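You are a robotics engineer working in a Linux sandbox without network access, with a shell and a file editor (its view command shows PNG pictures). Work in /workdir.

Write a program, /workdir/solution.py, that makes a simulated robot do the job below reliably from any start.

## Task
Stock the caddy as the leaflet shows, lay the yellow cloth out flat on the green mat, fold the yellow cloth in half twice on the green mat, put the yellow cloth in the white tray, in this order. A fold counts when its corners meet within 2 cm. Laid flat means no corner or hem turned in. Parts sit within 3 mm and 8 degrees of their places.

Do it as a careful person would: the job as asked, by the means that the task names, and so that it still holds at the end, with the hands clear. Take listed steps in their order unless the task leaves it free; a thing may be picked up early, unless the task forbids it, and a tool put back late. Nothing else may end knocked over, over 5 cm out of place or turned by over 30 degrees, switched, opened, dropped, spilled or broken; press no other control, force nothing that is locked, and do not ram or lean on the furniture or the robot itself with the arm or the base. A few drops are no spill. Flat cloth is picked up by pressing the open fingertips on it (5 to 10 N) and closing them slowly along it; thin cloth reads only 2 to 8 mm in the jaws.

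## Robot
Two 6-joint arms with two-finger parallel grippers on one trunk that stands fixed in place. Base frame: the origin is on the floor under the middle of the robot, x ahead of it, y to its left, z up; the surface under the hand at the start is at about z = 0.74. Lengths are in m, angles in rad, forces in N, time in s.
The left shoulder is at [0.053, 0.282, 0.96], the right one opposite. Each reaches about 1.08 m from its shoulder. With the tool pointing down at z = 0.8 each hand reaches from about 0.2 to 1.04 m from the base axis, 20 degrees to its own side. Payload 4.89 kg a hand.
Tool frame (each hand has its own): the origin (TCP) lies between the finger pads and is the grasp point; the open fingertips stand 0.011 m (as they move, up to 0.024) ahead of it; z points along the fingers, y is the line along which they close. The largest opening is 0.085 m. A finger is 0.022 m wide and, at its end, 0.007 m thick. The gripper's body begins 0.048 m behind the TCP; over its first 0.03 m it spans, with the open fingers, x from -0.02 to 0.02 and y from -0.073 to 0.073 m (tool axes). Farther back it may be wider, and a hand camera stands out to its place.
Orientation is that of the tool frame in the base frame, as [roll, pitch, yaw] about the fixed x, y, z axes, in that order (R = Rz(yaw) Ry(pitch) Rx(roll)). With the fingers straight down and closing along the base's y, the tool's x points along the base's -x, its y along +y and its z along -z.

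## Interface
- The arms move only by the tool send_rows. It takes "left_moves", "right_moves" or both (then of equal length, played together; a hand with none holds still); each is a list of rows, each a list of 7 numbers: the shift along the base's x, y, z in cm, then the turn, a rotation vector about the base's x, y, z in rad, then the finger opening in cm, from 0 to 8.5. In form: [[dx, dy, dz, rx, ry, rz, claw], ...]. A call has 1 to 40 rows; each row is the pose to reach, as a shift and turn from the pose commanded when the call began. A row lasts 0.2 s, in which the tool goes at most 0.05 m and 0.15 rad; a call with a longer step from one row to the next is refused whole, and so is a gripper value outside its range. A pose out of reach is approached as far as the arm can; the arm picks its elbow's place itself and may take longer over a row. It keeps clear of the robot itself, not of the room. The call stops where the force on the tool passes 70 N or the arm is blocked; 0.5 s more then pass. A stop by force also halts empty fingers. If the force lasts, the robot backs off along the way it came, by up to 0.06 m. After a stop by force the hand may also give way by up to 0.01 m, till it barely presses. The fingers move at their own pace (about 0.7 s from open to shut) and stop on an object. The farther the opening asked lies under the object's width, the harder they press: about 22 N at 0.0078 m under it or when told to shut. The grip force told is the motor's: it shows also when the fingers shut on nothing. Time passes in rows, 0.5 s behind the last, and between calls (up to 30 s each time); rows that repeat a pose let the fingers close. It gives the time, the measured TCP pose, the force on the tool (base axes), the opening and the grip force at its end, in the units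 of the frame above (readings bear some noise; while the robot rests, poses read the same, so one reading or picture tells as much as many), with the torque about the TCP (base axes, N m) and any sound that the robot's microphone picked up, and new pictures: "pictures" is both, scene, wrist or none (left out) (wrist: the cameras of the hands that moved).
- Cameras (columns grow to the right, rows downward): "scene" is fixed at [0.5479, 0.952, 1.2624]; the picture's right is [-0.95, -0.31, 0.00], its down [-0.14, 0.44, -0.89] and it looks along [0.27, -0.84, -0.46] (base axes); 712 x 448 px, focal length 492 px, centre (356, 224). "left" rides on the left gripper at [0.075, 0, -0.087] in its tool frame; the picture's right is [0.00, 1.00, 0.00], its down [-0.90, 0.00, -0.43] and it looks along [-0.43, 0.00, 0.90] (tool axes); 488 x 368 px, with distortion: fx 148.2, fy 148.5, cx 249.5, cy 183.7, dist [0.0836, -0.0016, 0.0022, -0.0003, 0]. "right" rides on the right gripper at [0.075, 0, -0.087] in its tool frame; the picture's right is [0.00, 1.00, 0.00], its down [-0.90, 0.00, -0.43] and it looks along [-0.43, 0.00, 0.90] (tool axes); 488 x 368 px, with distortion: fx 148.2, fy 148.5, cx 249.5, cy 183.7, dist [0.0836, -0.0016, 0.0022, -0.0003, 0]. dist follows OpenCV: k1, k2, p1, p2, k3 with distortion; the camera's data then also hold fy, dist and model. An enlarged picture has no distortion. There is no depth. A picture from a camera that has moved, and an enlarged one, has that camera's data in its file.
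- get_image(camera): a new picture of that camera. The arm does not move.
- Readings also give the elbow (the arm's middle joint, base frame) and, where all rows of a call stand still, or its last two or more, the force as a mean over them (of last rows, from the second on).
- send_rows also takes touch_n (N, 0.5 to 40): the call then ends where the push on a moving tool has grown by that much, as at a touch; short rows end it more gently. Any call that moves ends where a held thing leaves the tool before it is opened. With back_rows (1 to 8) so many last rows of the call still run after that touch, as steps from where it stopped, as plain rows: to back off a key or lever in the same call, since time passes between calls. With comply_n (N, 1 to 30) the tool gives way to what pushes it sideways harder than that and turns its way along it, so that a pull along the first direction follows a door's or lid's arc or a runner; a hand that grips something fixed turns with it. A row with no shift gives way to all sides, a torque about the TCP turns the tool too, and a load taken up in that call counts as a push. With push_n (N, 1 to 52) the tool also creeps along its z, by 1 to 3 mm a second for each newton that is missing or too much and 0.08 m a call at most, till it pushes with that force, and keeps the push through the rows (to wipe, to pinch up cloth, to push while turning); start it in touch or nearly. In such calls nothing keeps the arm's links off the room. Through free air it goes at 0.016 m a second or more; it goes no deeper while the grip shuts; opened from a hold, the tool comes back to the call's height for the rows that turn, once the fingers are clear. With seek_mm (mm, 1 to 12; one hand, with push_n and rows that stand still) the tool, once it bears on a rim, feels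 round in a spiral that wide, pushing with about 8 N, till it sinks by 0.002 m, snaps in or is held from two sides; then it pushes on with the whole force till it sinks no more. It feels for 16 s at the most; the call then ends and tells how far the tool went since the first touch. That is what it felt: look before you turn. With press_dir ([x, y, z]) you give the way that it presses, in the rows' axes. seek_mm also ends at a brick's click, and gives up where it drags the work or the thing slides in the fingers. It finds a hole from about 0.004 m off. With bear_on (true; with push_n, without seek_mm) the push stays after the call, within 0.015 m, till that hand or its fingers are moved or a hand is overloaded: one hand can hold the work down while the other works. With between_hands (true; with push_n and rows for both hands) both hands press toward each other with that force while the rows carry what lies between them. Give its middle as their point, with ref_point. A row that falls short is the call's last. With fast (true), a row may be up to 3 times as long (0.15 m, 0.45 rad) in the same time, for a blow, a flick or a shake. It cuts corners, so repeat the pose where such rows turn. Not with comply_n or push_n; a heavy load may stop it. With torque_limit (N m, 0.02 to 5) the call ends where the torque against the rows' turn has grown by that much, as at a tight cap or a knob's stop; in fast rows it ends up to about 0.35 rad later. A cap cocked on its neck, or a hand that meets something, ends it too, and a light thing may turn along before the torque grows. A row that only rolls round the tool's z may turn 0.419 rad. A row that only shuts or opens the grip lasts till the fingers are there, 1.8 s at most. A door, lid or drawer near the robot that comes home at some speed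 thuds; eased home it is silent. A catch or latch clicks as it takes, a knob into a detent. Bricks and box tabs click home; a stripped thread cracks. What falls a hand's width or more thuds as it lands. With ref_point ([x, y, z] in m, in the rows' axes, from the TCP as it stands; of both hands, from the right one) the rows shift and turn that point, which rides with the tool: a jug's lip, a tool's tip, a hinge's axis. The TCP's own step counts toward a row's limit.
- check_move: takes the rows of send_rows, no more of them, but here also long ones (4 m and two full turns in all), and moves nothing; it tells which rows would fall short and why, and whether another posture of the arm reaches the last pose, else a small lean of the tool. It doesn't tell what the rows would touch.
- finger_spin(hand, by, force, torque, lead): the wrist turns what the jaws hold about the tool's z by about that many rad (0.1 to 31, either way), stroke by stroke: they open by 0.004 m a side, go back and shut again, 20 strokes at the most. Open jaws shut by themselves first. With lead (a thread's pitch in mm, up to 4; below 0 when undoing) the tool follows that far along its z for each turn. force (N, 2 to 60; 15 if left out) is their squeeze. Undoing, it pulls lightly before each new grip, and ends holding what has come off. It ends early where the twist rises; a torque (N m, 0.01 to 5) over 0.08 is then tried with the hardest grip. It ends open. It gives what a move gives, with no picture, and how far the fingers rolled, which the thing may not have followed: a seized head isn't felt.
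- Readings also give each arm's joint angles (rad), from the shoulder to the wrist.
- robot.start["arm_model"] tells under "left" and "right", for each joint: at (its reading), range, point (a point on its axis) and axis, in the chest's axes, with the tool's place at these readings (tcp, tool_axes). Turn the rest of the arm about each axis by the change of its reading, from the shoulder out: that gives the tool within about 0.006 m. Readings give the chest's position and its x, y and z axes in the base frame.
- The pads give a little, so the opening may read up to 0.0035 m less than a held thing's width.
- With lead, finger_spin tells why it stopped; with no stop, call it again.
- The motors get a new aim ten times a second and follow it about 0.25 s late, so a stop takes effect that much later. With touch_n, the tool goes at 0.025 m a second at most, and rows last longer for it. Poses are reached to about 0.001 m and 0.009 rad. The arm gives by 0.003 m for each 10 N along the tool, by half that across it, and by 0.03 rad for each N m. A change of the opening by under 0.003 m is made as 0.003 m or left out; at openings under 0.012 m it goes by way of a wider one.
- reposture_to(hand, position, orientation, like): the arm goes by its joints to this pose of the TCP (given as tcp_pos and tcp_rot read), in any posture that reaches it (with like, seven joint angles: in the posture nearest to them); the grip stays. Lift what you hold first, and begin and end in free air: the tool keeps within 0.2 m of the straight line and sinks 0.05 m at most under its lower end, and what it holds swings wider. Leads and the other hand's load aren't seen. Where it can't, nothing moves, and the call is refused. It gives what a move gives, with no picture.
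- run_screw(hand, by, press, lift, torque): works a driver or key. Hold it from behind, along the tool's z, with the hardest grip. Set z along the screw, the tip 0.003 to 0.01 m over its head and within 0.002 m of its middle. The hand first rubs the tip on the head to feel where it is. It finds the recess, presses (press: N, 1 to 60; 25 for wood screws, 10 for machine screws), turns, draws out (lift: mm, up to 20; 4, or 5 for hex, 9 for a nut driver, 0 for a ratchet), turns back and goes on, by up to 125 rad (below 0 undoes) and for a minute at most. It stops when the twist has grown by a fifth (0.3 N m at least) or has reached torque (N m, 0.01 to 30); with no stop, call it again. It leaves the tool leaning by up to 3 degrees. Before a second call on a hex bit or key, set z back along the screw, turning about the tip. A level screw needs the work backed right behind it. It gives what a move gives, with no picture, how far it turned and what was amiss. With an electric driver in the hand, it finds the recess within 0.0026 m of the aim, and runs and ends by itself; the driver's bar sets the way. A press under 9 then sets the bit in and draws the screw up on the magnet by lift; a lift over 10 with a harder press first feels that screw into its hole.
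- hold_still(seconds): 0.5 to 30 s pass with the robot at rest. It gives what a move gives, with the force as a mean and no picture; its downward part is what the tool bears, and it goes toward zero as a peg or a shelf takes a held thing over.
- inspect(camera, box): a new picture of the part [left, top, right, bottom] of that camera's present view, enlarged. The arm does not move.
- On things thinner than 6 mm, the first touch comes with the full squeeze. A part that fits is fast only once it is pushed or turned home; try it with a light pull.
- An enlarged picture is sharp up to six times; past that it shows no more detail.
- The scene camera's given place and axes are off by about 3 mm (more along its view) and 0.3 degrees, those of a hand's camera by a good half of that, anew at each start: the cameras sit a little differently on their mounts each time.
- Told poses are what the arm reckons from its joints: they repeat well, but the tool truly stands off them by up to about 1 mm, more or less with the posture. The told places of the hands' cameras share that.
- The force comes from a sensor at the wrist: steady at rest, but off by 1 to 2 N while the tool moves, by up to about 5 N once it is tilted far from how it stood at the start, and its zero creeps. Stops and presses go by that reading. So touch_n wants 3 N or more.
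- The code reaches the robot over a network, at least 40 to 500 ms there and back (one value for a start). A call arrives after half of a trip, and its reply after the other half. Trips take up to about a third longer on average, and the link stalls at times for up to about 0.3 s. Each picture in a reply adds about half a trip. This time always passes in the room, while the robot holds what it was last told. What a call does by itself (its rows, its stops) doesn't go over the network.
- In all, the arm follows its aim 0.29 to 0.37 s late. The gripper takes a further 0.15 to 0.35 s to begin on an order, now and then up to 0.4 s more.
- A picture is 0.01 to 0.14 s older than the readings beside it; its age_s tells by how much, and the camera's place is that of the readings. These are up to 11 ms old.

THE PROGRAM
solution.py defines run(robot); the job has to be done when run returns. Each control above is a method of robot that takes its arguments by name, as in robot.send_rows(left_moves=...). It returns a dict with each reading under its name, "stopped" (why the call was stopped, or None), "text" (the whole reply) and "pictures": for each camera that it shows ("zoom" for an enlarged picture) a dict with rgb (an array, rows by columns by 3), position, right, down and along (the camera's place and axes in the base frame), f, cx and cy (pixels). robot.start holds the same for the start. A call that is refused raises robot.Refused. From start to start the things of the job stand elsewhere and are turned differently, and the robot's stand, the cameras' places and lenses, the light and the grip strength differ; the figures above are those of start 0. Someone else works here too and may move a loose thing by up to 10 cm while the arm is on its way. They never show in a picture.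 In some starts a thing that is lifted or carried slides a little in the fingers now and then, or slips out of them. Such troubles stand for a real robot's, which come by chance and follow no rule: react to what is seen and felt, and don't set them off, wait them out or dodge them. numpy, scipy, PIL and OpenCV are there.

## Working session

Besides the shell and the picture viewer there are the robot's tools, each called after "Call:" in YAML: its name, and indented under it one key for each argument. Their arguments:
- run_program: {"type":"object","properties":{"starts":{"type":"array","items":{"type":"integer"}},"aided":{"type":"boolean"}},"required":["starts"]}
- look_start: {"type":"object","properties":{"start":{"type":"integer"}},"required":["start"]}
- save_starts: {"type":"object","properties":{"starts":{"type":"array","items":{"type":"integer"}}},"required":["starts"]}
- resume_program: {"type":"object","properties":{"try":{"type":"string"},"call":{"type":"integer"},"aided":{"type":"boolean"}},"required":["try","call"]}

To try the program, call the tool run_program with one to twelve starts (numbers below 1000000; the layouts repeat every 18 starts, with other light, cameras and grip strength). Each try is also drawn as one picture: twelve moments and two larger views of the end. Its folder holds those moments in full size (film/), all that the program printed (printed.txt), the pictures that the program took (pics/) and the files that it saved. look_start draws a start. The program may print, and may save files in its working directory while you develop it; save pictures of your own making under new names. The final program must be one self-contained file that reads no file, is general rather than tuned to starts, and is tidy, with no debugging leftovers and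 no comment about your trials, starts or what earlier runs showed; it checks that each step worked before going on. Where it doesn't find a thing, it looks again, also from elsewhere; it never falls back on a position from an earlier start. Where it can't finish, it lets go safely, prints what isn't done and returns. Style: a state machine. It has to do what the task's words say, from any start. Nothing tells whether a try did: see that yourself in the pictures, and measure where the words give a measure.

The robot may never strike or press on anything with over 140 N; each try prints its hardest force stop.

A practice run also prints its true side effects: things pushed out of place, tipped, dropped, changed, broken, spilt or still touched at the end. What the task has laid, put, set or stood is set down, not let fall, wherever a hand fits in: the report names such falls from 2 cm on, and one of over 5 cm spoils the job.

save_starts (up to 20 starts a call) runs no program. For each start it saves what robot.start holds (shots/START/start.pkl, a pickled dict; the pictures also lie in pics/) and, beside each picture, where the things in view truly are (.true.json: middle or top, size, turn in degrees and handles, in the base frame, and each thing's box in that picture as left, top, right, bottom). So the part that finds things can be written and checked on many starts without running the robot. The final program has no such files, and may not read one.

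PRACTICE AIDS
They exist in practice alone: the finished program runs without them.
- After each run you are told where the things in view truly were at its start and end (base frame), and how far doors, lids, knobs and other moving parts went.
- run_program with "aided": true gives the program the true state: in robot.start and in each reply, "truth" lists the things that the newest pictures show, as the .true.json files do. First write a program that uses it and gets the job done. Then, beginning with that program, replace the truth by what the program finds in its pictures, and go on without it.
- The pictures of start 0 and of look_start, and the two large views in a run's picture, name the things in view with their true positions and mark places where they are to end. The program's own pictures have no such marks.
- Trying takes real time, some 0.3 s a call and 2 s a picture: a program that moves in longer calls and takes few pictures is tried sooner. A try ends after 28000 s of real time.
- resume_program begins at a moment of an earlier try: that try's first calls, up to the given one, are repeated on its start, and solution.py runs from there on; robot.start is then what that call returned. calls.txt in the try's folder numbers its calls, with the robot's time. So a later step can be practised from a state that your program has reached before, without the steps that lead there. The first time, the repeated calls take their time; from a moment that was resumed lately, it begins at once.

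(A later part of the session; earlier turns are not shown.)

```bash
cd /workdir && ls src && wc -l src/*.py && cat src/cloth.py
```

```text
base.py
base0.py
cl3.py
cl4.py
cl5.py
clear.py
cloth.py
clv.py
colour.py
drive.py
exp1.py
exp10.py
exp11.py
exp12.py
exp13.py
exp14.py
exp15.py
exp16.py
exp17.py
exp18.py
exp19.py
exp2.py
exp20.py
exp21.py
exp22.py
exp23.py
exp24.py
exp25.py
exp26.py
exp27.py
exp28.py
exp29.py
exp3.py
exp4.py
exp5.py
exp6.py
exp7.py
exp8.py
exp9.py
f2.py
hands.py
items.py
keys.py
main.py
res.py
sight.py
st.py
stock.py
   326 src/base.py
    80 src/base0.py
   239 src/cl3.py
   233 src/cl4.py
   259 src/cl5.py
    19 src/clear.py
   404 src/cloth.py
    48 src/clv.py
    42 src/colour.py
    16 src/drive.py
    25 src/exp1.py
    22 src/exp10.py
    28 src/exp11.py
    30 src/exp12.py
    44 src/exp13.py
    35 src/exp14.py
    37 src/exp15.py
    41 src/exp16.py
    31 src/exp17.py
    30 src/exp18.py
    21 src/exp19.py
    93 src/exp2.py
    24 src/exp20.py
    12 src/exp21.py
     9 src/exp22.py
    32 src/exp23.py
    10 src/exp24.py
    28 src/exp25.py
    26 src/exp26.py
    46 src/exp27.py
    21 src/exp28.py
    11 src/exp29.py
   213 src/exp3.py
    24 src/exp4.py
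    29 src/exp5.py
    51 src/exp6.py
    16 src/exp7.py
    24 src/exp8.py
    49 src/exp9.py
    23 src/f2.py
   184 src/hands.py
   286 src/items.py
     1 src/keys.py
    33 src/main.py
    12 src/res.py
   141 src/sight.py
     1 src/st.py
   398 src/stock.py
  3807 total


class ClothWork:
    """The states in which the cloth is spread, folded and put away. Each one returns the next.

    A pinch from above creases a corner for good, so corners are taken only where they overhang the bench's edge.
    """

    TRAIL = heading(-0.35)      # the way in which the cloth is first drawn over the edge

    def __init__(self, rig):
        self.rig, self.hands = rig, Hands(rig)
        self.mat = self.edge = self.tray = self.sheet = self.creased = None
        self.trail_yaw, self.pinches, self.pulled, self.done = 0.0, 0, False, 0
        self.slant = {}     # for each hand, the angle between its fingers and the hem that trailed its corner

    def missing(self):
        return ["laying the cloth out flat", "folding it twice", "putting it in the tray"][self.done:]

    def begin(self):
        """Finds the mat, the bench's edge and the tray."""
        hands = self.hands
        hands.go(right=[hands.park("right")])
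        for x, y in ((0.78, 0.0), (0.84, -0.08), (0.74, 0.1)):
            view = hands.look("left", vec(x, y, 1.07), 0.1, (x - 0.22, y - 0.27), (x + 0.3, y + 0.27), "mat")
            found = find_mat(view, self.rig.palette["left"])
            if found:
                break
        else:
            raise Failure("the mat doesn't show")
        self.mat, self.edge = found
        hands.wall = self.mat[1] - 0.55
        log('BENCH', self.mat, self.edge, true_thing(self.rig, 'green mat'))  #dbg
        hands.go(left=[hands.park("left")])
        self.find_tray()
        return self.pick_up

    def find_tray(self):
        guess = self.tray.middle if self.tray else self.mat + (0.17, -0.33)
        for offset in ((0, 0), (0.05, -0.08), (-0.08, 0.08)):
            low, high = guess + offset - 0.25, guess + offset + 0.25
            view = self.hands.look("right", at(guess + offset - (0.09, 0), 1.0), 0.35, low, high, "findtray")
            tray = Tray(view, self.rig.palette["right"], low, high)
            log('TRAY', tray.score, tray.middle, tray.yaw, true_thing(self.rig, 'white tray'))  #dbg
            if tray.score > 0.45:
                self.tray = tray
                return
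        raise Failure("the tray doesn't show")

    def find_cloth(self):
        """The cloth's outline from close above, wherever it lies beside the caddy."""
        low, high = (self.edge - 0.08, self.mat[1] - 0.7), self.mat + (0.35, 0.22)
        for y in (-0.22, -0.42, 0.0):
            try:
                place = vec(self.edge + 0.15, self.mat[1] + y, 1.1)
                points = self.hands.outline("right", place, 0.15, low, high, "seek").points
                near, far = points.min(0) - 0.04, points.max(0) + 0.04
                return self.hands.outline("right", at((near + far) / 2 - (0.04, 0), 1.0), 0.2, near, far, "heap")
            except Failure as why:
                trouble = why
        raise trouble

    def hem_spots(self, outline):
        """Spots on a hem a little way from a corner, as (flaw, place, yaw, bearing of the farthest corner)."""
        for corner in outline.corners():
            for way in (1, -1):
                for distance in (74, 59):
                    point, along, _ = outline.line(corner.index, way, distance - 24, distance + 25)
                    inward, yaw = way * across(along), wrap(bearing(along) - QUARTER, math.pi)
                    point = point + (0.013 + 0.004 * (self.pinches % 3)) * inward
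                    fingers = point + np.outer((-0.036, 0.036), along)
                    if (fingers[:, 0].min() > self.edge + 0.006 and self.tray.outside(fingers).min() > 0.02
                            and point[1] > self.hands.wall + 0.105
                            and self.hands.least_lean("right", at(point, MAT_Z + 0.08), tool(yaw))[0] == 0):
                        rough = outline.line(corner.index, way, 5, distance + 20)[2]
                        away = 0 if self.creased is None else length(corner.tip - self.creased)
                        yield (corner.flaw + rough / 0.001 - distance / 30 - away / 0.02, point, yaw,
                               bearing(0.75 * along + inward))

    def pick_up(self):
        """Pinches a hem near a corner: hung from there, the cloth has one corner lowest and another next."""
        outline = self.find_cloth()
        inner = np.vstack([outline.middle, (outline.middle + outline.points[::20]) / 2])
        middle = math.inf, inner[np.minimum(abs(self.tray.outside(inner)), 0.06).argmax()], 0.0, math.pi
        spots = sorted(self.hem_spots(outline), key=lambda spot: spot[0]) or [middle]
        flaw, point, yaw, farthest = spots[3 * (self.pinches // 2) % len(spots)]
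        flips = [y for y in (yaw, wrap(yaw + math.pi)) if abs(y) < 2.6]
        yaw = min(flips, key=lambda y: abs(wrap(y + bearing(-self.TRAIL) - farthest - 0.5)))
        log('HEM', flaw, point, yaw, farthest, outline.corners())  #dbg
        self.pinches += 1
        self.hands.pinch(right=(point, yaw))
        self.creased = None
        self.trail_yaw = wrap(yaw + bearing(-self.TRAIL) - farthest)
        return self.first_corner

    def take_corner(self, holder, taker, y, least):
        """Pulls the cloth until its trailing corner just overhangs, and takes that with the other hand.

        Tells whether it did: the corner has to lie open, and at least `least` from the holding hand.
        """
        hands, side = self.hands, SIDES[taker]
        held = side * hands.tip(holder)[1]

        def pull(distance):
            way = unit(hands.tip(holder)[:2] - tip)
            goal = hands.tip(holder) + at(way, 0) * distance / max(way[0], 0.6)
            goal[1] = min(goal[1], self.mat[1] + 0.145)     # clear of the caddy
            hands.go(**{holder: [(goal, self.rig.rot(holder))]}, step=0.02)

        for _ in range(24):
            place = vec(self.edge - 0.09, side * max(side * y + 0.02, min(held + 0.1, -0.02)), 0.87)
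            low, high = (self.edge - 0.13, y - 0.18), (self.edge + 0.1, y + 0.18)
            outline = hands.outline(taker, place, 0.35, low, high, "trail" + taker)
            tip = outline.points[outline.points[:, 0].argmin()]
            overhang, y = self.edge - tip[0], tip[1]
            corner = outline.corner_near(tip)
            ready = 1.12 < corner.angle < 1.8 and corner.blunt < 0.006 and 0.022 < self.edge - corner.tip[0] < 0.053
            log('overhang', overhang, y, corner)  #dbg
            if overhang < (0.046 if ready else 0.022):      # a tip that droops looks blunt until it is drawn up
                break
            pull(max(0.6 * (overhang - 0.04), 0.006 if ready else 0.009))
        distance, y = length((corner.tip if ready else tip) - hands.tip(holder)[:2]), corner.tip[1]
        log('CORNER', corner, distance)  #dbg
        if distance < least - 0.025:
            raise Failure("the cloth hangs bunched")
        if ready and (distance < least or side * (y - hands.tip(holder)[1]) < -0.085):
            return False
        if ready:
            self.slant[taker] = abs(bearing(hands.tip(holder)[:2] - corner.tip))
            log('SLANT', self.slant[taker])  #dbg
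            body = outline.points[outline.points[:, 0] < self.edge - 0.006, 1].mean()
            hands.take_overhang(self.edge, comb=max(overhang - 0.034, 0),
                                **{taker: (y + np.clip(body - y, -0.006, 0.006), QUARTER)})
            if self.rig.width(taker) < hands.DOUBLED:
                return True
            hands.release(taker)
        pull(0.05)          # the bench's edge opens a tip that is turned under
        return False

    def first_corner(self):
        """Trails the hanging cloth over the bench's edge, where the left hand takes its last corner."""
        hands = self.hands
        start = vec(self.edge - 0.06, 0.1)
        hands.go(right=[(at(hands.tip("right"), 1.1), tool(hands.yaw["right"]))])
        for twist in (0.0, 0.9, -0.9, 1.8, -1.8):
            hands.go(right=hands.swivel("right", at(start + 0.14 * self.TRAIL, 1.16), wrap(self.trail_yaw + twist)))
            marks = ((0, 1.16, 0), (0, 0.97, 0), (0.2, 0.8, 0.3), (0.27, 0.775, 0.6))
            hands.go(right=[(at(start + run * self.TRAIL, z), leaned(tool(hands.yaw["right"]), (0, 1), lean))
                            for run, z, lean in marks], step=0.035)
            if self.take_corner("right", "left", start[1] - 0.04, SIDE):
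                self.pinches = 0
                return self.second_corner
            hands.go(left=[hands.park("left")])
        raise Failure("no corner trails open")

    def second_corner(self):
        """Stretches the cloth from the pinch to that corner and trails it again: a corner next to it comes last."""
        hands = self.hands
        middle, turned = hands.join(0.35, 0.35)
        hands.span -= 0.02
        hands.yaw = {"left": 0.0, "right": max(hands.yaw["right"] - turned, -hands.YAW_LIMIT)}
        turned = min(turned, 1.2)
        hands.pair((middle, 0.1, 0), turned=turned)

        def mark(x, height, lean=0.0):
            return vec(self.edge + x, self.mat[1] - 0.08), height, lean

        hands.pair(mark(0.08, 0.29), turned=turned / 2)
        hands.stretch(mark(0.08, 0.29), 0.4)
        log('SPAN PC', hands.span); hands.side('hangCP')  #dbg
        depth = SIDE ** 2 / max(hands.span + 0.025, SIDE + 0.005)
        hands.pair(mark(-0.07, 0.29), mark(-0.07, 0.08), mark(0.05, 0.06), mark(depth - 0.12, 0.02, -0.3), step=0.035)
        y = hands.tip("left")[1] - math.sqrt(SIDE ** 2 - depth ** 2)
        hands.release("right", opening=0.03)
        if not self.take_corner("left", "right", y, 0.7 * SIDE):
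            raise Failure("the second corner doesn't trail open")
        return self.third_corner

    def lift_hem(self, taker, *inward):
        """Lifts the two corners that are held, and tells whether they are the ends of a hem."""
        hands = self.hands
        lifts = {hand: [(hands.tip(hand) + 0.07 * UP, self.rig.rot(hand))] for hand in HANDS}
        lifts[taker] = [(hands.tip(taker) + (0.03, 0, 0.07), leaned(tool(QUARTER), (1, 0), 0.6))]
        hands.go(**lifts)
        _, turned = hands.join(*inward)
        hands.span = min(hands.span - 0.02, 0.225)
        middle = vec(self.edge + 0.11, self.mat[1] - 0.03)
        hands.pair((middle, 0.2, 0), turned=turned / 2)
        taut = hands.stretch((middle, 0.33, 0), SIDE)
        log('SPAN', hands.span, taut); hands.side('hang' + taker)  #dbg
        hands.span -= 0.007
        return taut and hands.span > SIDE - 0.065

    def third_corner(self):
        """The first corner may be twisted by now, so the left hand changes it for the one under the second."""
        hands, slant = self.hands, -0.9
        self.lift_hem("right", 0.35, 0.35)
        way, goal = heading(slant), vec(self.edge - 0.042, max(self.mat[1], 0.0))
        marks = ((-0.1, 0.33, 0), (-0.07, 0.26, 0), (0.035, 0.19, 0), (0.14, 0.12, 0), (0.275, 0.03, -0.2))
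        hands.pair(*[(goal + run * way + across(way) * hands.span / 2, height, lean) for run, height, lean in marks],
                   turned=slant, step=0.035)
        hands.release("left", opening=0.03)
        if not self.take_corner("right", "left", goal[1], 0.75 * SIDE):
            raise Failure("the third corner doesn't trail open")
        hands.yaw["right"] = -QUARTER
        return self.lay_out

    def lay_out(self):
        """Lifts the cloth by that hem and lays it on the mat, from the far side to the near."""
        hands = self.hands
        if not self.lift_hem("left", *np.clip((QUARTER - self.slant["left"], self.slant["right"]), 0.5, 0.8)):
            raise Failure("the hands don't hold the two ends of a hem")

        def mark(x, height, lean):
            return self.mat + (x, 0), height, lean

        hands.pair(mark(0.02, 0.33, 0.3), mark(0.18, 0.315, 0.6), step=0.03, hold=3)
        hands.pair(mark(0.17, 0.28, 0.6), mark(0.02, 0.135, 0.6), mark(-0.09, 0.03, 0.75), mark(-0.135, 0.014, 0.8),
                   step=0.035)
        for h in HANDS: hands.close(h, 'laid')  #dbg
        hands.release(*HANDS)
        return self.check_flat

    def measure(self, x, width, depth, tag=""):
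        """Looks at the cloth on the mat around `x`. It has to be a clean sheet within these limits along y and x."""
        hands, place = self.hands, vec(x - 0.03, self.mat[1], 1.04)
        hands.go(right=[hands.park("right")])
        points = hands.outline("left", place, 0.1, (self.edge - 0.06, self.mat[1] - 0.24), self.mat + 0.21).points
        self.sheet = sheet = Sheet(hands.outline("left", place, 0.1, points.min(0) - 0.02, points.max(0) + 0.02, tag))
        truth(self.rig, tag); log('SHEET', sheet)  #dbg
        low, high = np.transpose([width, depth] * 2)
        if np.any(sheet.lengths < low) or np.any(sheet.lengths > high) or sheet.rough > 0.003:
            raise Failure("the cloth doesn't lie as it should")
        return sheet

    def check_flat(self):
        """Looks at the spread cloth and smooths out curled corners."""
        hands, limits = self.hands, (self.mat[0], (0.28, 0.31), (0.28, 0.31))
        sheet = self.measure(*limits, "flat")
        curled = [key for key, gap in sheet.gap.items() if 0.0065 < gap < 0.014]
        for key in curled:
            hand, other = HANDS[::key[1]]
            hands.go(**{other: [hands.park(other)]})
            hands.unfurl(hand, sheet.corner[key], unit(sheet.corner[key] - sheet.middle))
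        if curled:
            sheet = self.measure(*limits, "wiped")
        if np.any(np.abs([*sheet.corner.values()] - self.mat) > MAT_HALF + 0.003):
            raise Failure("the cloth lies partly off the mat")
        self.creased = sheet.turned_in()
        if self.creased is not None:
            raise Failure("a corner is turned in")
        self.done = 1
        return self.fold_once

    def fold_once(self):
        """Lifts the cloth by its middle line and lays it doubled, one end just over the bench's edge."""
        hands, corner = self.hands, self.sheet.corner
        half = max(self.sheet.lengths[::2].mean(), SIDE) / 2    # from the far corners, as slack gathers at the near
        ends = {hand: corner[1, side] + half * unit(corner[-1, side] - corner[1, side]) for hand, side in SIDES.items()}
        line = unit(ends["left"] - ends["right"])
        yaw = -QUARTER
        hands.go(**{hand: [(at(ends[hand], 0.9), tool(yaw))] for hand in HANDS})
        hands.pinch(**{hand: (ends[hand] - side * 0.013 * line, yaw + bearing(line) - QUARTER)
                       for hand, side in SIDES.items()})
        middle, _ = hands.join(0, 0)
        hands.yaw = {hand: yaw for hand in HANDS}
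        hands.span -= 0.005
        hands.stretch((middle - (0.02, 0), 0.18, 0), SIDE - 0.01)
        log('SPAN F', hands.span)  #dbg

        def mark(y, height, lean):
            return vec(self.edge + SIDE / 2 - 0.023, self.mat[1] - y), height, lean

        hands.pair(mark(0.0, 0.18, 0), turned=-yaw / 2)
        hands.pair(mark(-0.11, 0.17, 0.2), turned=-yaw, hold=2)
        hands.pair(mark(-0.1, 0.125, 0.3), mark(0.0, 0.035, 0.6), mark(0.04, 0.016, 0.7), turned=-yaw, step=0.025)
        hands.release(*HANDS)
        hands.pair(mark(0.0, 0.2, 0), turned=-yaw / 2)
        return self.fold_twice

    def fold_twice(self):
        """Takes the overhanging end, both layers, and carries it over onto the far end."""
        hands = self.hands
        corner = self.measure(self.edge + 0.12, (0.137, 0.158), (0.28, 0.312), "fold1").corner
        near, far = ([corner[end, side] for side in (1, -1)] for end in (-1, 1))
        overhang = self.edge - np.array(near)[:, 0]
        log('OVER', overhang)  #dbg
        if overhang.min() < 0.011 or overhang.max() > 0.036:
            raise Failure("the fold's end doesn't overhang as it should")
        hands.go(left=[(vec(self.edge - 0.05, near[0][1] + 0.08, 0.9), tool())])
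        hands.take_overhang(self.edge, 0.15, **{hand: (corner[-1, side][1] - side * 0.015, -side * QUARTER)
                                                for hand, side in SIDES.items()})
        start = hands.join(0.15, 0.15)[0]
        turned = sum(bearing(left - right) - QUARTER for left, right in (near, far))
        goal = np.mean(far, 0) + (-0.0085 - overhang.mean(), 0.005)     # the top layers will creep back when towed
        for share, height, lean in ((0.13, 0.08, 0.8), (0.4, 0.125, 0.3), (0.68, 0.115, -0.1), (0.89, 0.05, -0.15)):
            hands.pair((start + share * (goal - start), height, lean), turned=share * turned, step=0.02)
        hands.pair((goal, 0.012, -0.1), turned=turned, step=0.02, hold=1)
        hands.go(**{h: [(hands.tip(h) + (0.008, 0, 0), self.rig.rot(h), 0.018)] for h in HANDS}, hold=1)
        hands.go(**{h: [(hands.tip(h) + away, self.rig.rot(h)) for away in ((0.012, 0, 0.016), (0.02, 0, 0.07))]
                    for h in HANDS}, step=0.01)
        return self.check_folds

    def tow_marks(self):
        """The places and heights that lead over the tray's corner, and the hand's lean at the last of them."""
        tray = self.tray
        diagonal, nearer = (heading(tray.yaw - QUARTER / 2 - veer) for veer in (0, np.clip(tray.yaw, 0, 0.2)))
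        marks = [at(tray.middle + run, TRAY_Z + height) for run, height in (
            (-0.19 * diagonal, 0.035), (-0.15 * diagonal, 0.045), (-0.06 * diagonal, 0.045), (0 * diagonal, 0.04),
            (0.055 * nearer, 0.025), (0.078 * nearer, 0.011))]
        return marks, self.hands.least_lean("right", marks[-1], tool(bearing(nearer)))[0]

    def pull_tray(self):
        """Draws the tray a little nearer by its front wall."""
        hands, tray = self.hands, self.tray
        ahead, rot = heading(tray.yaw), tool(tray.yaw)
        spot = tray.middle - (TRAY_HALF - 0.035) * ahead
        hands.go(right=[(at(spot, z), rot, 0.07) for z in (0.84, RIM_Z + 0.01)])
        rot = self.rig.rot("right")
        hands.go(right=[(at(spot, TRAY_Z + 0.004), rot)], touch_n=10)
        hands.go(right=[(at(spot - 0.055 * ahead, TRAY_Z + 0.004), rot)], touch_n=20)
        hands.go(right=[(at(spot - 0.04 * ahead, z), rot) for z in (TRAY_Z + 0.006, 0.84)])
        self.pulled = True
        self.find_tray()

    def check_folds(self):
        self.measure(self.edge + 0.2, (0.137, 0.165), (0.137, 0.157), "fold2")
        self.done = 2
        self.hands.go(left=[self.hands.park("left")])
        self.find_tray()
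        if self.tow_marks()[1] > 0.6 and not self.pulled:
            self.pull_tray()
        return self.put_away

    def put_away(self):
        """Tows the folded cloth into the tray by the corner at which its outer layer wraps the others."""
        hands, corner = self.hands, self.sheet.corner
        behind = unit(corner[1, 1] - corner[-1, -1])
        spot, rot = corner[-1, -1] + 0.026 * behind, tool(bearing(-behind))
        if int(self.rig.robot.start["left_tcp_pos"][0] * 1e4) % 3: spot = spot - 0.006 * behind; log('SHALLOW')  #dbg

        def low(height, opening):
            return at(spot, MAT_Z + height) - rot[:, 2] * fingertip(opening), rot, opening

        hands.move(right=[low(0.1, 0.08), low(0.05, 0.08), low(0.002, 0.08)], hold=1)
        for opening in (0.06, 0.04, 0.025, 0.012, 0, 0):
            hands.move(right=[low(0.0015, opening)], hold=1)
        hands.close('right', 'towgrip'); log('TOWGRIP', self.rig.width('right'), self.tow_marks()[1]); truth(self.rig, 'grip')  #dbg
        if self.rig.width("right") < 0.0028:
            raise Failure("missed the folded cloth")
        marks = self.tow_marks()[0]
        marks.insert(0, at(spot + 0.02 * unit(unit(marks[0][:2] - spot) - behind), MAT_Z + 0.017))
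        path, here, trailer = [], at(spot, MAT_Z), spot + 0.06 * behind
        for mark in marks:
            for place in np.linspace(here, mark, math.ceil(length(mark - here) / 0.014) + 1)[1:]:
                ahead = unit(place[:2] - trailer)
                trailer = place[:2] - 0.06 * ahead
                path.append((place, tool(bearing(ahead))))
            here = mark
        hands.go(right=path, swing=0.1)
        hands.side('tow', ['right']); truth(self.rig, 'tow')  #dbg
        hands.release("right", opening=0.026)
        hands.side('let', ['right']); truth(self.rig, 'let')  #dbg
        ridge, rot = marks[-1] - 0.012 * at(ahead, 0), tool(bearing(across(ahead)))
        hands.go(right=[(ridge + 0.07 * UP, rot, 0.0), (ridge + 0.035 * UP, rot)], hold=1)
        self.rig.move(right=[hands.pose("right", ridge, rot)], touch_n=6)
        hands.side('pat', ['right']); truth(self.rig, 'pat')  #dbg
        hands.go(right=[(ridge + 0.09 * UP, rot)])
        return self.check_tray

    def check_tray(self):
        hands = self.hands
        self.find_tray()
        middle = self.tray.middle
        outline = hands.outline("right", at(middle - (0.09, 0), 0.95), 0.35, middle - 0.2, middle + 0.2, "tray")
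        truth(self.rig, 'tray'); log('INTRAY', self.tray.outside(outline.points).max(), outline.area, cv2.minAreaRect(np.float32(outline.points))[1])  #dbg
        if self.tray.outside(outline.points).max() > 0.012:
            raise Failure("the cloth hangs out of the tray")
        self.done = 3
        hands.go(right=[hands.park("right")])
        return None

    def recover(self):
        """Trails what is still held over the bench's edge onto the mat, and clears the hands away."""
        hands, rig, self.done = self.hands, self.rig, 0
        holder = next((hand for hand in ("right", "left") if hands.holds(hand)), None)
        for hand in HANDS:
            if hand != holder:
                rig.move(**{hand: [(None, None, max(rig.grip[hand], 0.03))]}, hold=1)
            if hands.tip(hand)[2] < 0.85:
                back = rig.pos(hand) - (0.04, 0, 0) * rig.rot(hand)[:, 2]
                rig.move(**{hand: [(back, None, None), (back + 0.1 * UP, None, None)]}, step=0.02)
        for hand in HANDS:
            if hand != holder:
                aside = vec(self.edge - 0.06, np.clip(hands.tip(hand)[1] + SIDES[hand] * 0.1, -0.4, 0.4), 0.96)
                hands.go(**{hand: [(aside, tool()), hands.park(hand)]})
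        if holder:
            start, end = vec(self.edge - 0.06, -SIDES[holder] * 0.1), self.mat + (0.145, SIDES[holder] * 0.12)
            marks = ((0.3, 1.17), (0, 1.17), (0, 1.0), (0.45, 0.81), (0.8, 0.78), (1, 0.765))
            way = [(at(start + share * (end - start), z), tool()) for share, z in marks]
            hands.go(**{holder: [(at(hands.tip(holder), 1.1), tool()), *way]}, step=0.035)
            hands.release(holder, opening=0.03)
            hands.go(**{holder: [hands.park(holder)]})
        return self.pick_up if self.tray else self.begin
```

```bash
cd /workdir && cat src/hands.py src/sight.py src/main.py src/exp24.py src/clear.py
```

```text
# ---------------------------------------------------------------- handling cloth

class Hands:
    """The moves by which the hands handle cloth. Places are those of the fingertips."""

    LAYER = 0.0008          # jaws that read more than this hold cloth
    DOUBLED = 0.0025        # and more than this, two layers of it
    YAW_LIMIT = 2.1

    def __init__(self, rig):
        self.rig = rig
        self.yaw = {hand: 0.0 for hand in HANDS}
        self.inward = {hand: 0.0 for hand in HANDS}     # how far the fingers of a pair swing toward each other
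        self.span = 0.0
        self.wall = -math.inf       # the least y that a forearm may go to

    def tip(self, hand):
        return self.rig.pos(hand) + TIP * self.rig.rot(hand)[:, 2]

    def holds(self, hand):
        return self.rig.grip[hand] == 0 and self.rig.width(hand) > self.LAYER

    def least_lean(self, hand, tip, rot):
        """How far the hand has to lean outward from `rot` to reach `tip`, and the orientation it then has."""
        for angle in np.arange(0, 1.0, 0.02):
            tilted = leaned(rot, (tip - self.rig.shoulder[hand])[:2], angle)
            if self.rig.reaches(hand, tip - TIP * tilted[:, 2], tilted):
                return angle, tilted
        return math.inf, rot

    def pose(self, hand, tip, rot, opening=None):
        rot, rig = self.least_lean(hand, tip, rot)[1], self.rig
        for _ in range(25):
            if rig.shoulder[hand][1] + rig.wrist(hand, tip - TIP * rot[:, 2], rot)[0][1] < self.wall:
                rot = leaned(rot, (0, -1), 0.02)
        return tip - TIP * rot[:, 2], rot, opening

    def move(self, **orders):
        """Rig.move, which fails where a hand is stopped, falls short or loses its cloth."""
        holders = [hand for hand in HANDS if self.holds(hand)]
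        stop = self.rig.move(**orders)
        if stop:
            raise Failure(stop)
        for hand in HANDS:
            if hand in holders and self.rig.grip[hand] == 0 and not self.holds(hand):
                raise Failure(f"the cloth slipped from the {hand} hand")
            goal = orders[hand][-1][0] if hand in orders else None
            if goal is not None and length(goal - self.rig.pos(hand)) > 0.012:
                raise Failure(f"the {hand} hand fell short")

    def go(self, **orders):
        """Takes left= and right= lists of (place, orientation[, opening])."""
        for hand in HANDS:
            if hand in orders:
                orders[hand] = [self.pose(hand, *mark) for mark in orders[hand]]
        self.move(**orders)

    def swivel(self, hand, place, yaw, opening=None):
        """Marks that take an upright hand to a place and a yaw, turning by way of the front."""
        start, before = self.tip(hand), self.yaw[hand]
        self.yaw[hand] = yaw = float(np.clip(yaw, -self.YAW_LIMIT, self.YAW_LIMIT))
        return [((start + place) / 2, tool((before + yaw) / 2), opening), (place, tool(yaw))]

    def park(self, hand):
        self.yaw[hand] = 0.0
        return resting_place(hand), tool(), OPEN

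    def look(self, hand, place, pitch, low, high, tag=""):
        self.yaw[hand] = 0.0
        self.go(**{hand: [(place, tool(0, pitch), OPEN)]}, hold=1)
        view = self.rig.zoom(hand, box_points(low, high, MAT_Z), tag)
        truth(self.rig)  #dbg
        return view

    def outline(self, hand, place, pitch, low, high, tag=""):
        chart = Chart(self.look(hand, place, pitch, low, high, tag), low, high, MAT_Z + 0.001)
        return Outline(chart, self.rig.palette[hand])

    def pinch(self, **spots):
        """Presses open fingertips on the cloth at each (place, yaw) and closes them, which raises a ridge."""
        opening, ways = 0.044, {}
        for hand, (point, yaw) in spots.items():
            ways[hand] = [(at(point, MAT_Z + height), tool(yaw), opening) for height in (0.08, 0.03, 0.009)]
            self.yaw[hand] = yaw
        self.go(**ways)
        for widths in ([opening] * 5, [0.6 * opening] * 2, [0.3 * opening] * 2, [0, 0]):
            for _ in range(3):
                if not self.rig.move(**{hand: [(None, None, width) for width in widths] for hand in spots},
                                     grip_step=0.009, push_n=8, press_dir=DOWN):
                    break
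                widths = widths[-1:] * 2
        self.go(**{hand: [(self.tip(hand) + 0.025 * UP, self.rig.rot(hand))] for hand in spots}, step=0.013)
        log('PINCH', {h: self.rig.width(h) for h in spots})  #dbg
        if any(self.rig.width(hand) < 0.0018 for hand in spots):
            raise Failure("the pinch raised no ridge")

    def unfurl(self, hand, corner, outward):
        """Sweeps the fingertips just over the cloth toward a curled corner, and pats that down."""
        rot = tool(wrap(bearing(outward), math.pi))

        def mark(run, height):
            return self.pose(hand, at(corner + run * outward, MAT_Z + height), rot, 0.0)

        self.move(**{hand: [mark(-0.055, 0.12), mark(-0.055, 0.012)]})
        self.rig.move(**{hand: [mark(-0.05, 0.0035), mark(-0.012, 0.0035), mark(-0.008, -0.002)]}, step=0.006, touch_n=5)
        self.move(**{hand: [mark(-0.008, 0.12)]})

    def take_overhang(self, edge, splay=0.0, comb=0.0, **spots):
        """Grips the cloth by its faces where it overhangs the bench's edge, at each (y, yaw).

        The jaws draw back by `comb` as they close, which straightens a curled tip.
        """
        def orientation(hand, lean):
            return turn(-SIDES[hand] * splay * UP) @ leaned(tool(self.yaw[hand]), (1, 0), lean)

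        def pose(hand, lean, gap, z, opening):
            rot = orientation(hand, lean)
            lower_tip = vec(edge - 0.005 - gap - 0.011 * splay, spots[hand][0], z)
            return lower_tip + rot[:, 1] * np.sign(rot[2, 1]) * opening / 2 - rot[:, 2] * fingertip(opening), rot, opening

        def lower_finger(*marks, **options):
            self.move(**{hand: [pose(hand, lean, *mark) for mark in marks] for hand in spots}, **options)

        self.yaw.update({hand: yaw for hand, (_, yaw) in spots.items()})
        lean = next((lean for lean in (1.45, 1.35, 1.25) if len(spots) == 1 and all(
            self.rig.reaches(hand, *pose(hand, lean, 0.05, 0.69, 0.065)[:2]) for hand in spots)), 1.1)
        self.go(**{hand: [(vec(edge - 0.06, y + SIDES[hand] * 0.2 * splay, 0.82), orientation(hand, 0.7), 0.065)]
                   for hand, (y, _) in spots.items()})
        lower_finger((0.05, 0.75, 0.065), (0.045, 0.693, 0.065), (0, 0.693, 0.065))
        for h in spots: self.close(h, 'under')  #dbg
        lower_finger((0, 0.717, 0.06), (0.45 * comb, 0.732, 0.055), step=0.01, hold=1)
        lower_finger((0.7 * comb, 0.738, 0.03), (0.9 * comb, TABLE_Z, 0.012), hold=1)
        lower_finger((comb, 0.741, 0.0), hold=2)
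        for h in spots: self.close(h, 'grip')  #dbg
        lower_finger((0, 0.77, 0.0))
        log('EDGE', {h: self.rig.width(h) for h in spots}, lean, comb)  #dbg
        if not all(self.holds(hand) for hand in spots):
            raise Failure("missed the overhanging cloth")

    def join(self, *inward):
        """Takes the hands as a pair; gives their middle, and how far their line is turned from the y axis."""
        left, right = (self.tip(hand)[:2] for hand in HANDS)
        self.span, self.inward = length(left - right), dict(zip(HANDS, inward))
        return (left + right) / 2, wrap(bearing(left - right) - QUARTER)

    def pair(self, *marks, turned=0.0, **options):
        """Carries the pair through marks of (middle, height over the mat, lean)."""
        spin = turn(turned * UP)
        self.go(**{hand: [(at(middle, MAT_Z + height) + spin @ vec(0, side * self.span / 2, 0),
                           spin @ leaned(leaned(tool(self.yaw[hand]), (0, -side), self.inward[hand]), (1, 0), lean))
                          for middle, height, lean in marks] for hand, side in SIDES.items()}, **options)

    def stretch(self, mark, limit):
        """Parts the pair until the cloth between them pulls; tells whether it did within `limit`."""
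        def tension():
            self.pair(mark, hold=2)
            return (self.rig.force("right") - self.rig.force("left")) @ unit(self.tip("left") - self.tip("right")) / 2

        slack = tension()
        while self.span < limit:
            self.span += 0.007
            if tension() - slack > 1.5:
                return True
        return False

    def release(self, *hands, opening=0.02):
        """Opens the fingers and draws them back and up."""
        self.move(**{hand: [(None, None, opening)] for hand in hands}, hold=1)
        back = {hand: self.tip(hand) - self.rig.rot(hand)[:, 2] * (0.04, 0.04, 0.018) for hand in hands}
        self.go(**{hand: [(back[hand] + lift * UP, self.rig.rot(hand)) for lift in (0, 0.08)] for hand in hands})

    def close(self, hand, tag):  #dbg
        t = self.tip(hand)  #dbg
        self.rig.zoom(hand, box_points(t[:2] - 0.04, t[:2] + 0.04, t[2] - 0.03, t[2] + 0.03), tag); truth(self.rig)  #dbg
    def side(self, tag, hands=HANDS):  #dbg
        t = np.mean([self.tip(h) for h in hands], 0)  #dbg
        self.rig.zoom('scene', box_points(t[:2] - 0.2, t[:2] + 0.2, 0.7, t[2] + 0.03), tag); truth(self.rig)  #dbg
def truth(rig, tag=None):  #dbg
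    c = true_thing(rig, 'yellow cloth')  #dbg
    if c:  #dbg
        p = np.array(c['own_corners']); d = sorted(round(1000 * length(p[i] - p[j])) for i in range(4) for j in range(i))  #dbg
        log('RES ' + tag if tag else '   cloth', d, c['own_corners'], c['lies_open'], c['top_z'])  #dbg


# ---------------------------------------------------------------- the mat, the tray and the cloth in pictures

SIDE = 0.297            # of the cloth
MAT_Z, TRAY_Z, RIM_Z = 0.742, 0.744, 0.765
MAT_HALF = vec(0.19, 0.185)
TRAY_HALF = 0.11


def find_mat(view, palette):
    """The mat's middle and the x of the bench's front edge before it; None where they don't show whole."""
    chart = Chart(view, (0.45, -0.5), (1.25, 0.45), MAT_Z)
    outline = chart.outline(view.sample(chart.points, view.shares["mat"]) > 0.5)
    if outline is None:
        return None
    low, high = np.percentile(outline, (5, 95), axis=0)
    log('MAT', low, high, high - low)  #dbg
    if np.abs(high - low - 2 * MAT_HALF).max() > 0.015:
        return None
    strip = Chart(view, (low[0] - 0.12, low[1]), (low[0] - 0.008, high[1]), TABLE_Z, 0.0005)
    rise = np.median(ndimage.gaussian_filter1d(palette.tint(strip.rgb)[..., 2], 2, axis=0, order=1), axis=1)
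    rise *= ndimage.minimum_filter1d(view.sample(strip.points, view.clear).min(1), 21)
    return ((low + high) / 2, strip.points[rise.argmax(), 0, 0] - 0.002) if rise.max() > 0.02 else None


class Tray:
    """Found by its rim, which is brighter than what lies just outside it."""

    def __init__(self, view, palette, low, high):
        chart = Chart(view, low, high, RIM_Z, 0.0015)
        tint = palette.tint(chart.rgb)
        light = tint[..., 2] + tint[..., 1].clip(-0.1, 0.1)
        seen = view.sample(chart.points, view.clear) > 0.99
        size = light.shape[::-1]
        rim, gap, run = round((TRAY_HALF - 0.0025) / chart.cell), 4, round(1.7 * TRAY_HALF / chart.cell)
        self.score = 0
        for yaw in np.arange(-QUARTER / 2, QUARTER / 2, 0.02):
            warp = cv2.getRotationMatrix2D((size[0] / 2, size[1] / 2), -math.degrees(yaw), 1)
            level, valid = (cv2.warpAffine(np.float32(layer), warp, size) for layer in (light, seen))
            sides = []
            for axis, way in ((0, 1), (0, -1), (1, 1), (1, -1)):
                step = np.clip(level - np.roll(level, -way * gap, axis), -0.1, 0.12)
                step *= (valid > 0.99) & (np.roll(valid, -way * gap, axis) > 0.99)
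                sides.append(np.roll(ndimage.uniform_filter1d(step, run, 1 - axis), -way * rim, axis))
            total = (np.mean(sides, 0) + np.min(sides, 0)) / 0.24
            if total.max() > self.score:
                row, column = np.unravel_index(total.argmax(), total.shape)
                place = cv2.invertAffineTransform(warp) @ vec(column, row, 1)
                self.score, self.middle, self.yaw = float(total.max()), chart.low + place[::-1] * chart.cell, yaw

    def outside(self, points):
        """How far points lie outside its rim."""
        return np.abs((points - self.middle) @ turn(self.yaw * UP)[:2, :2]).max(-1) - TRAY_HALF


def fit_line(points):
    """The middle, the direction and the scatter of points that follow each other along a line."""
    middle = points.mean(0)
    direction = np.linalg.svd(points - middle, full_matrices=False)[2][0]
    direction *= np.sign(direction @ (points[-1] - points[0]))
    return middle, direction, float(np.std((points - middle) @ across(direction)))


def crossing(p, a, q, b):
    return p + a * ((q - p) @ across(b)) / (a @ across(b))


class Outline:
    """The cloth's outer edge seen from above: a point for each millimetre, counterclockwise."""

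    def __init__(self, chart, palette):
        red, blue, light = cv2.split(palette.tint(chart.rgb))
        yellow = (blue < -0.35) & (abs(red - 0.16) < 0.28) & (light > -1.9)
        edge = chart.outline(ndimage.binary_opening(yellow))
        self.area = 0 if edge is None else cv2.contourArea(np.float32(edge), oriented=True)
        if abs(self.area) < 0.004:
            raise Failure("the cloth doesn't show")
        edge = ndimage.gaussian_filter1d(edge if self.area > 0 else edge[::-1], 1.0, axis=0, mode="wrap")
        run = np.r_[0, np.cumsum(np.linalg.norm(np.roll(edge, -1, 0) - edge, axis=1))]
        marks = np.arange(0, run[-1], 0.001)
        self.points = np.stack([np.interp(marks, run[:-1], values, period=run[-1]) for values in edge.T], 1)
        self.area = abs(self.area)
        self.middle = cv2.convexHull(np.float32(self.points))[:, 0].mean(0).astype(float)

    def line(self, index, way, first, last):
        """The line through the stretch that lies from `first` to `last` mm past a point."""
        return fit_line(self.points[(index + way * np.arange(first, last)) % len(self.points)])

    def gap(self, point):
        return float(np.linalg.norm(self.points - point, axis=1).min())

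    def corners(self):
        ahead, behind = (np.roll(self.points, shift, 0) - self.points for shift in (-15, 15))
        sine = ahead[:, 0] * behind[:, 1] - ahead[:, 1] * behind[:, 0]
        angle = np.arctan2(sine, (ahead * behind).sum(1)) % (2 * math.pi)
        sharpest = (angle == ndimage.minimum_filter1d(angle, 31, mode="wrap")) & (angle <= max(2.4, angle.min()))
        return [Corner(self, index) for index in np.flatnonzero(sharpest)]

    def corner_near(self, point):
        return min(self.corners(), key=lambda corner: length(corner.tip - point))


class Corner:
    """A point of an outline. Its flaw tells how unlike a true corner of the cloth it is."""

    def __init__(self, outline, index):
        (p, a, rough_a), (q, b, rough_b) = (outline.line(index, way, 5, 32) for way in (1, -1))
        self.index = index
        self.angle = math.acos(np.clip(a @ b, -1, 1))
        self.tip = crossing(p, a, q, b) if math.sin(self.angle) > 0.3 else outline.points[index]
        self.blunt = outline.gap(self.tip)
        self.flaw = abs(self.angle - QUARTER) / 0.15 + self.blunt / 0.0015 + (rough_a + rough_b) / 0.0006
    def __repr__(s): return f"C({s.tip.round(3)} a{math.degrees(s.angle):.0f} b{s.blunt*1000:.1f} f{s.flaw:.1f})"  #dbg


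class Sheet:
    """An outline taken as four sides. Corners go by (1 far or -1 near, 1 left or -1 right)."""

    ROUND = ((1, -1), (1, 1), (-1, 1), (-1, -1))

    def __init__(self, outline):
        box = cv2.boxPoints(cv2.minAreaRect(np.float32(outline.points))).astype(float)
        box = sorted(box, key=lambda p: wrap(bearing(p - box.mean(0)) - QUARTER))
        marks = [np.linalg.norm(outline.points - p, axis=1).argmin() for p in box]
        runs = [(b - a) % len(outline.points) for a, b in zip(marks, np.roll(marks, -1))]
        if min(runs) < 60:
            raise Failure("the cloth doesn't lie square")
        sides = [outline.line(mark, 1, run // 8, run - run // 8) for mark, run in zip(marks, runs)]
        tips = [crossing(*sides[k - 1][:2], *sides[k][:2]) for k in range(4)]
        self.corner = dict(zip(self.ROUND, tips))
        self.middle = np.mean(tips, 0)
        self.lengths = np.linalg.norm(np.roll(tips, -1, 0) - tips, axis=1)     # far, left, near, right
        self.rough = max(scatter for _, _, scatter in sides)
        self.gap = {key: outline.gap(tip) for key, tip in self.corner.items()}
        self.angle = {key: outline.corner_near(tip).angle for key, tip in self.corner.items()}

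    def turned_in(self):
        """Where a corner is missing from the square, if one is."""
        return next((tip for key, tip in self.corner.items() if self.gap[key] > 0.008 or self.angle[key] > 1.95), None)
    def __repr__(s): return f"Sheet({s.middle.round(3)} L{(s.lengths*1000).round()} a{[round(math.degrees(c)) for c in s.angle.values()]} g{np.round(np.array([*s.gap.values()])*1000,1)} r{s.rough*1000:.1f})"  #dbg


# ---------------------------------------------------------------- the job

PATIENCE = 12           # failed steps after which a job is given up
PATIENCE = 1  #dbg


def carry_out(job, refusal):
    """Runs a job's states to their end. A failed state leads to its recovery; tells whether it got there."""
    state, failures, in_a_row = job.begin, 0, 0
    while state:
        log("STATE", state.__name__, job.rig.last["time"])  #dbg
        if in_a_row > 3 or (failures > PATIENCE and not in_a_row):
            return False
        try:
            state, in_a_row = state(), 0
        except (Failure, refusal, ValueError) as why:
            print(f"{state.__name__}: {why}")
            log("FAIL", state.__name__, why); Hands(job.rig).side("fail")  #dbg
            if isinstance(why, ValueError): import traceback; log(traceback.format_exc())  #dbg
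            state, failures, in_a_row = job.recover, failures + 1, in_a_row + 1
    return True


def run(robot):
    rig = Rig(robot)
    jobs = Stocking(rig), ClothWork(rig)
    for job in jobs:
        if not carry_out(job, robot.Refused):
            print("Not done:", ", ".join(step for job in jobs for step in job.missing()))
            return
    print("All done.")


def run(robot):
    rig = Rig(robot)
    job = ClothWork(rig)
    rig.learn_colours(); clear_items(rig)
    try:
        print(carry_out(job, robot.Refused))
    except Exception as e:
        import traceback; log(traceback.format_exc()); print(repr(e)[:200])


def clear_items(rig):
    rig.move(left=[(vec(0.7, 0.2, 1.1), tool(), OPEN)])
    rig.zoom('left', box_points((0.5, -0.3), (1.1, 0.7), 0.74))
    T = {t['name']: t for t in rig.robot.start['truth']}; T.update({t['name']: t for t in rig.truth})
    my = T['green mat']['top'][1]; mx = T['green mat']['top'][0]
    things = [t for n, t in T.items() if n.split()[-1] in ('blower', 'dropper', 'tube', 'loupe', 'pack', 'tub', 'brush')]
    P = lambda t: np.array(t.get('middle') or t.get('centre'))
    k = 0
    for t in sorted(things, key=lambda t: -P(t)[2]):
        p = P(t)
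        if p[1] > my + 0.31: continue
        others = np.array([P(o)[:2] for o in things if o is not t and not o.get('gone')])
        yaw = max(np.arange(-1.5, 1.6, 0.25), key=lambda y: min(np.linalg.norm(others - (p[:2] + s * d * across(heading(y))), axis=1).min() for s in (1, -1) for d in (0.04, 0.06)))
        z = max(p[2] + 0.005, 2 * p[2] - 0.74 - 0.04); goal = vec(mx - 0.17 + 0.09 * (k % 3), my + 0.72 + 0.1 * (k // 3)); k += 1; t['gone'] = True
        rig.move(left=[(at(p, 0.95), tool(yaw), 0.075), (at(p, z), None, None), (None, None, 0)], hold=1)
        rig.move(left=[(at(p, z + 0.14), None, None), (at(goal, z + 0.14), tool(), None), (at(goal, z + 0.002), None, None), (None, None, 0.075), (at(goal, 0.95), None, None)])
    rig.move(left=[(vec(0.7, 0.2, 1.05), tool(), OPEN)])
```

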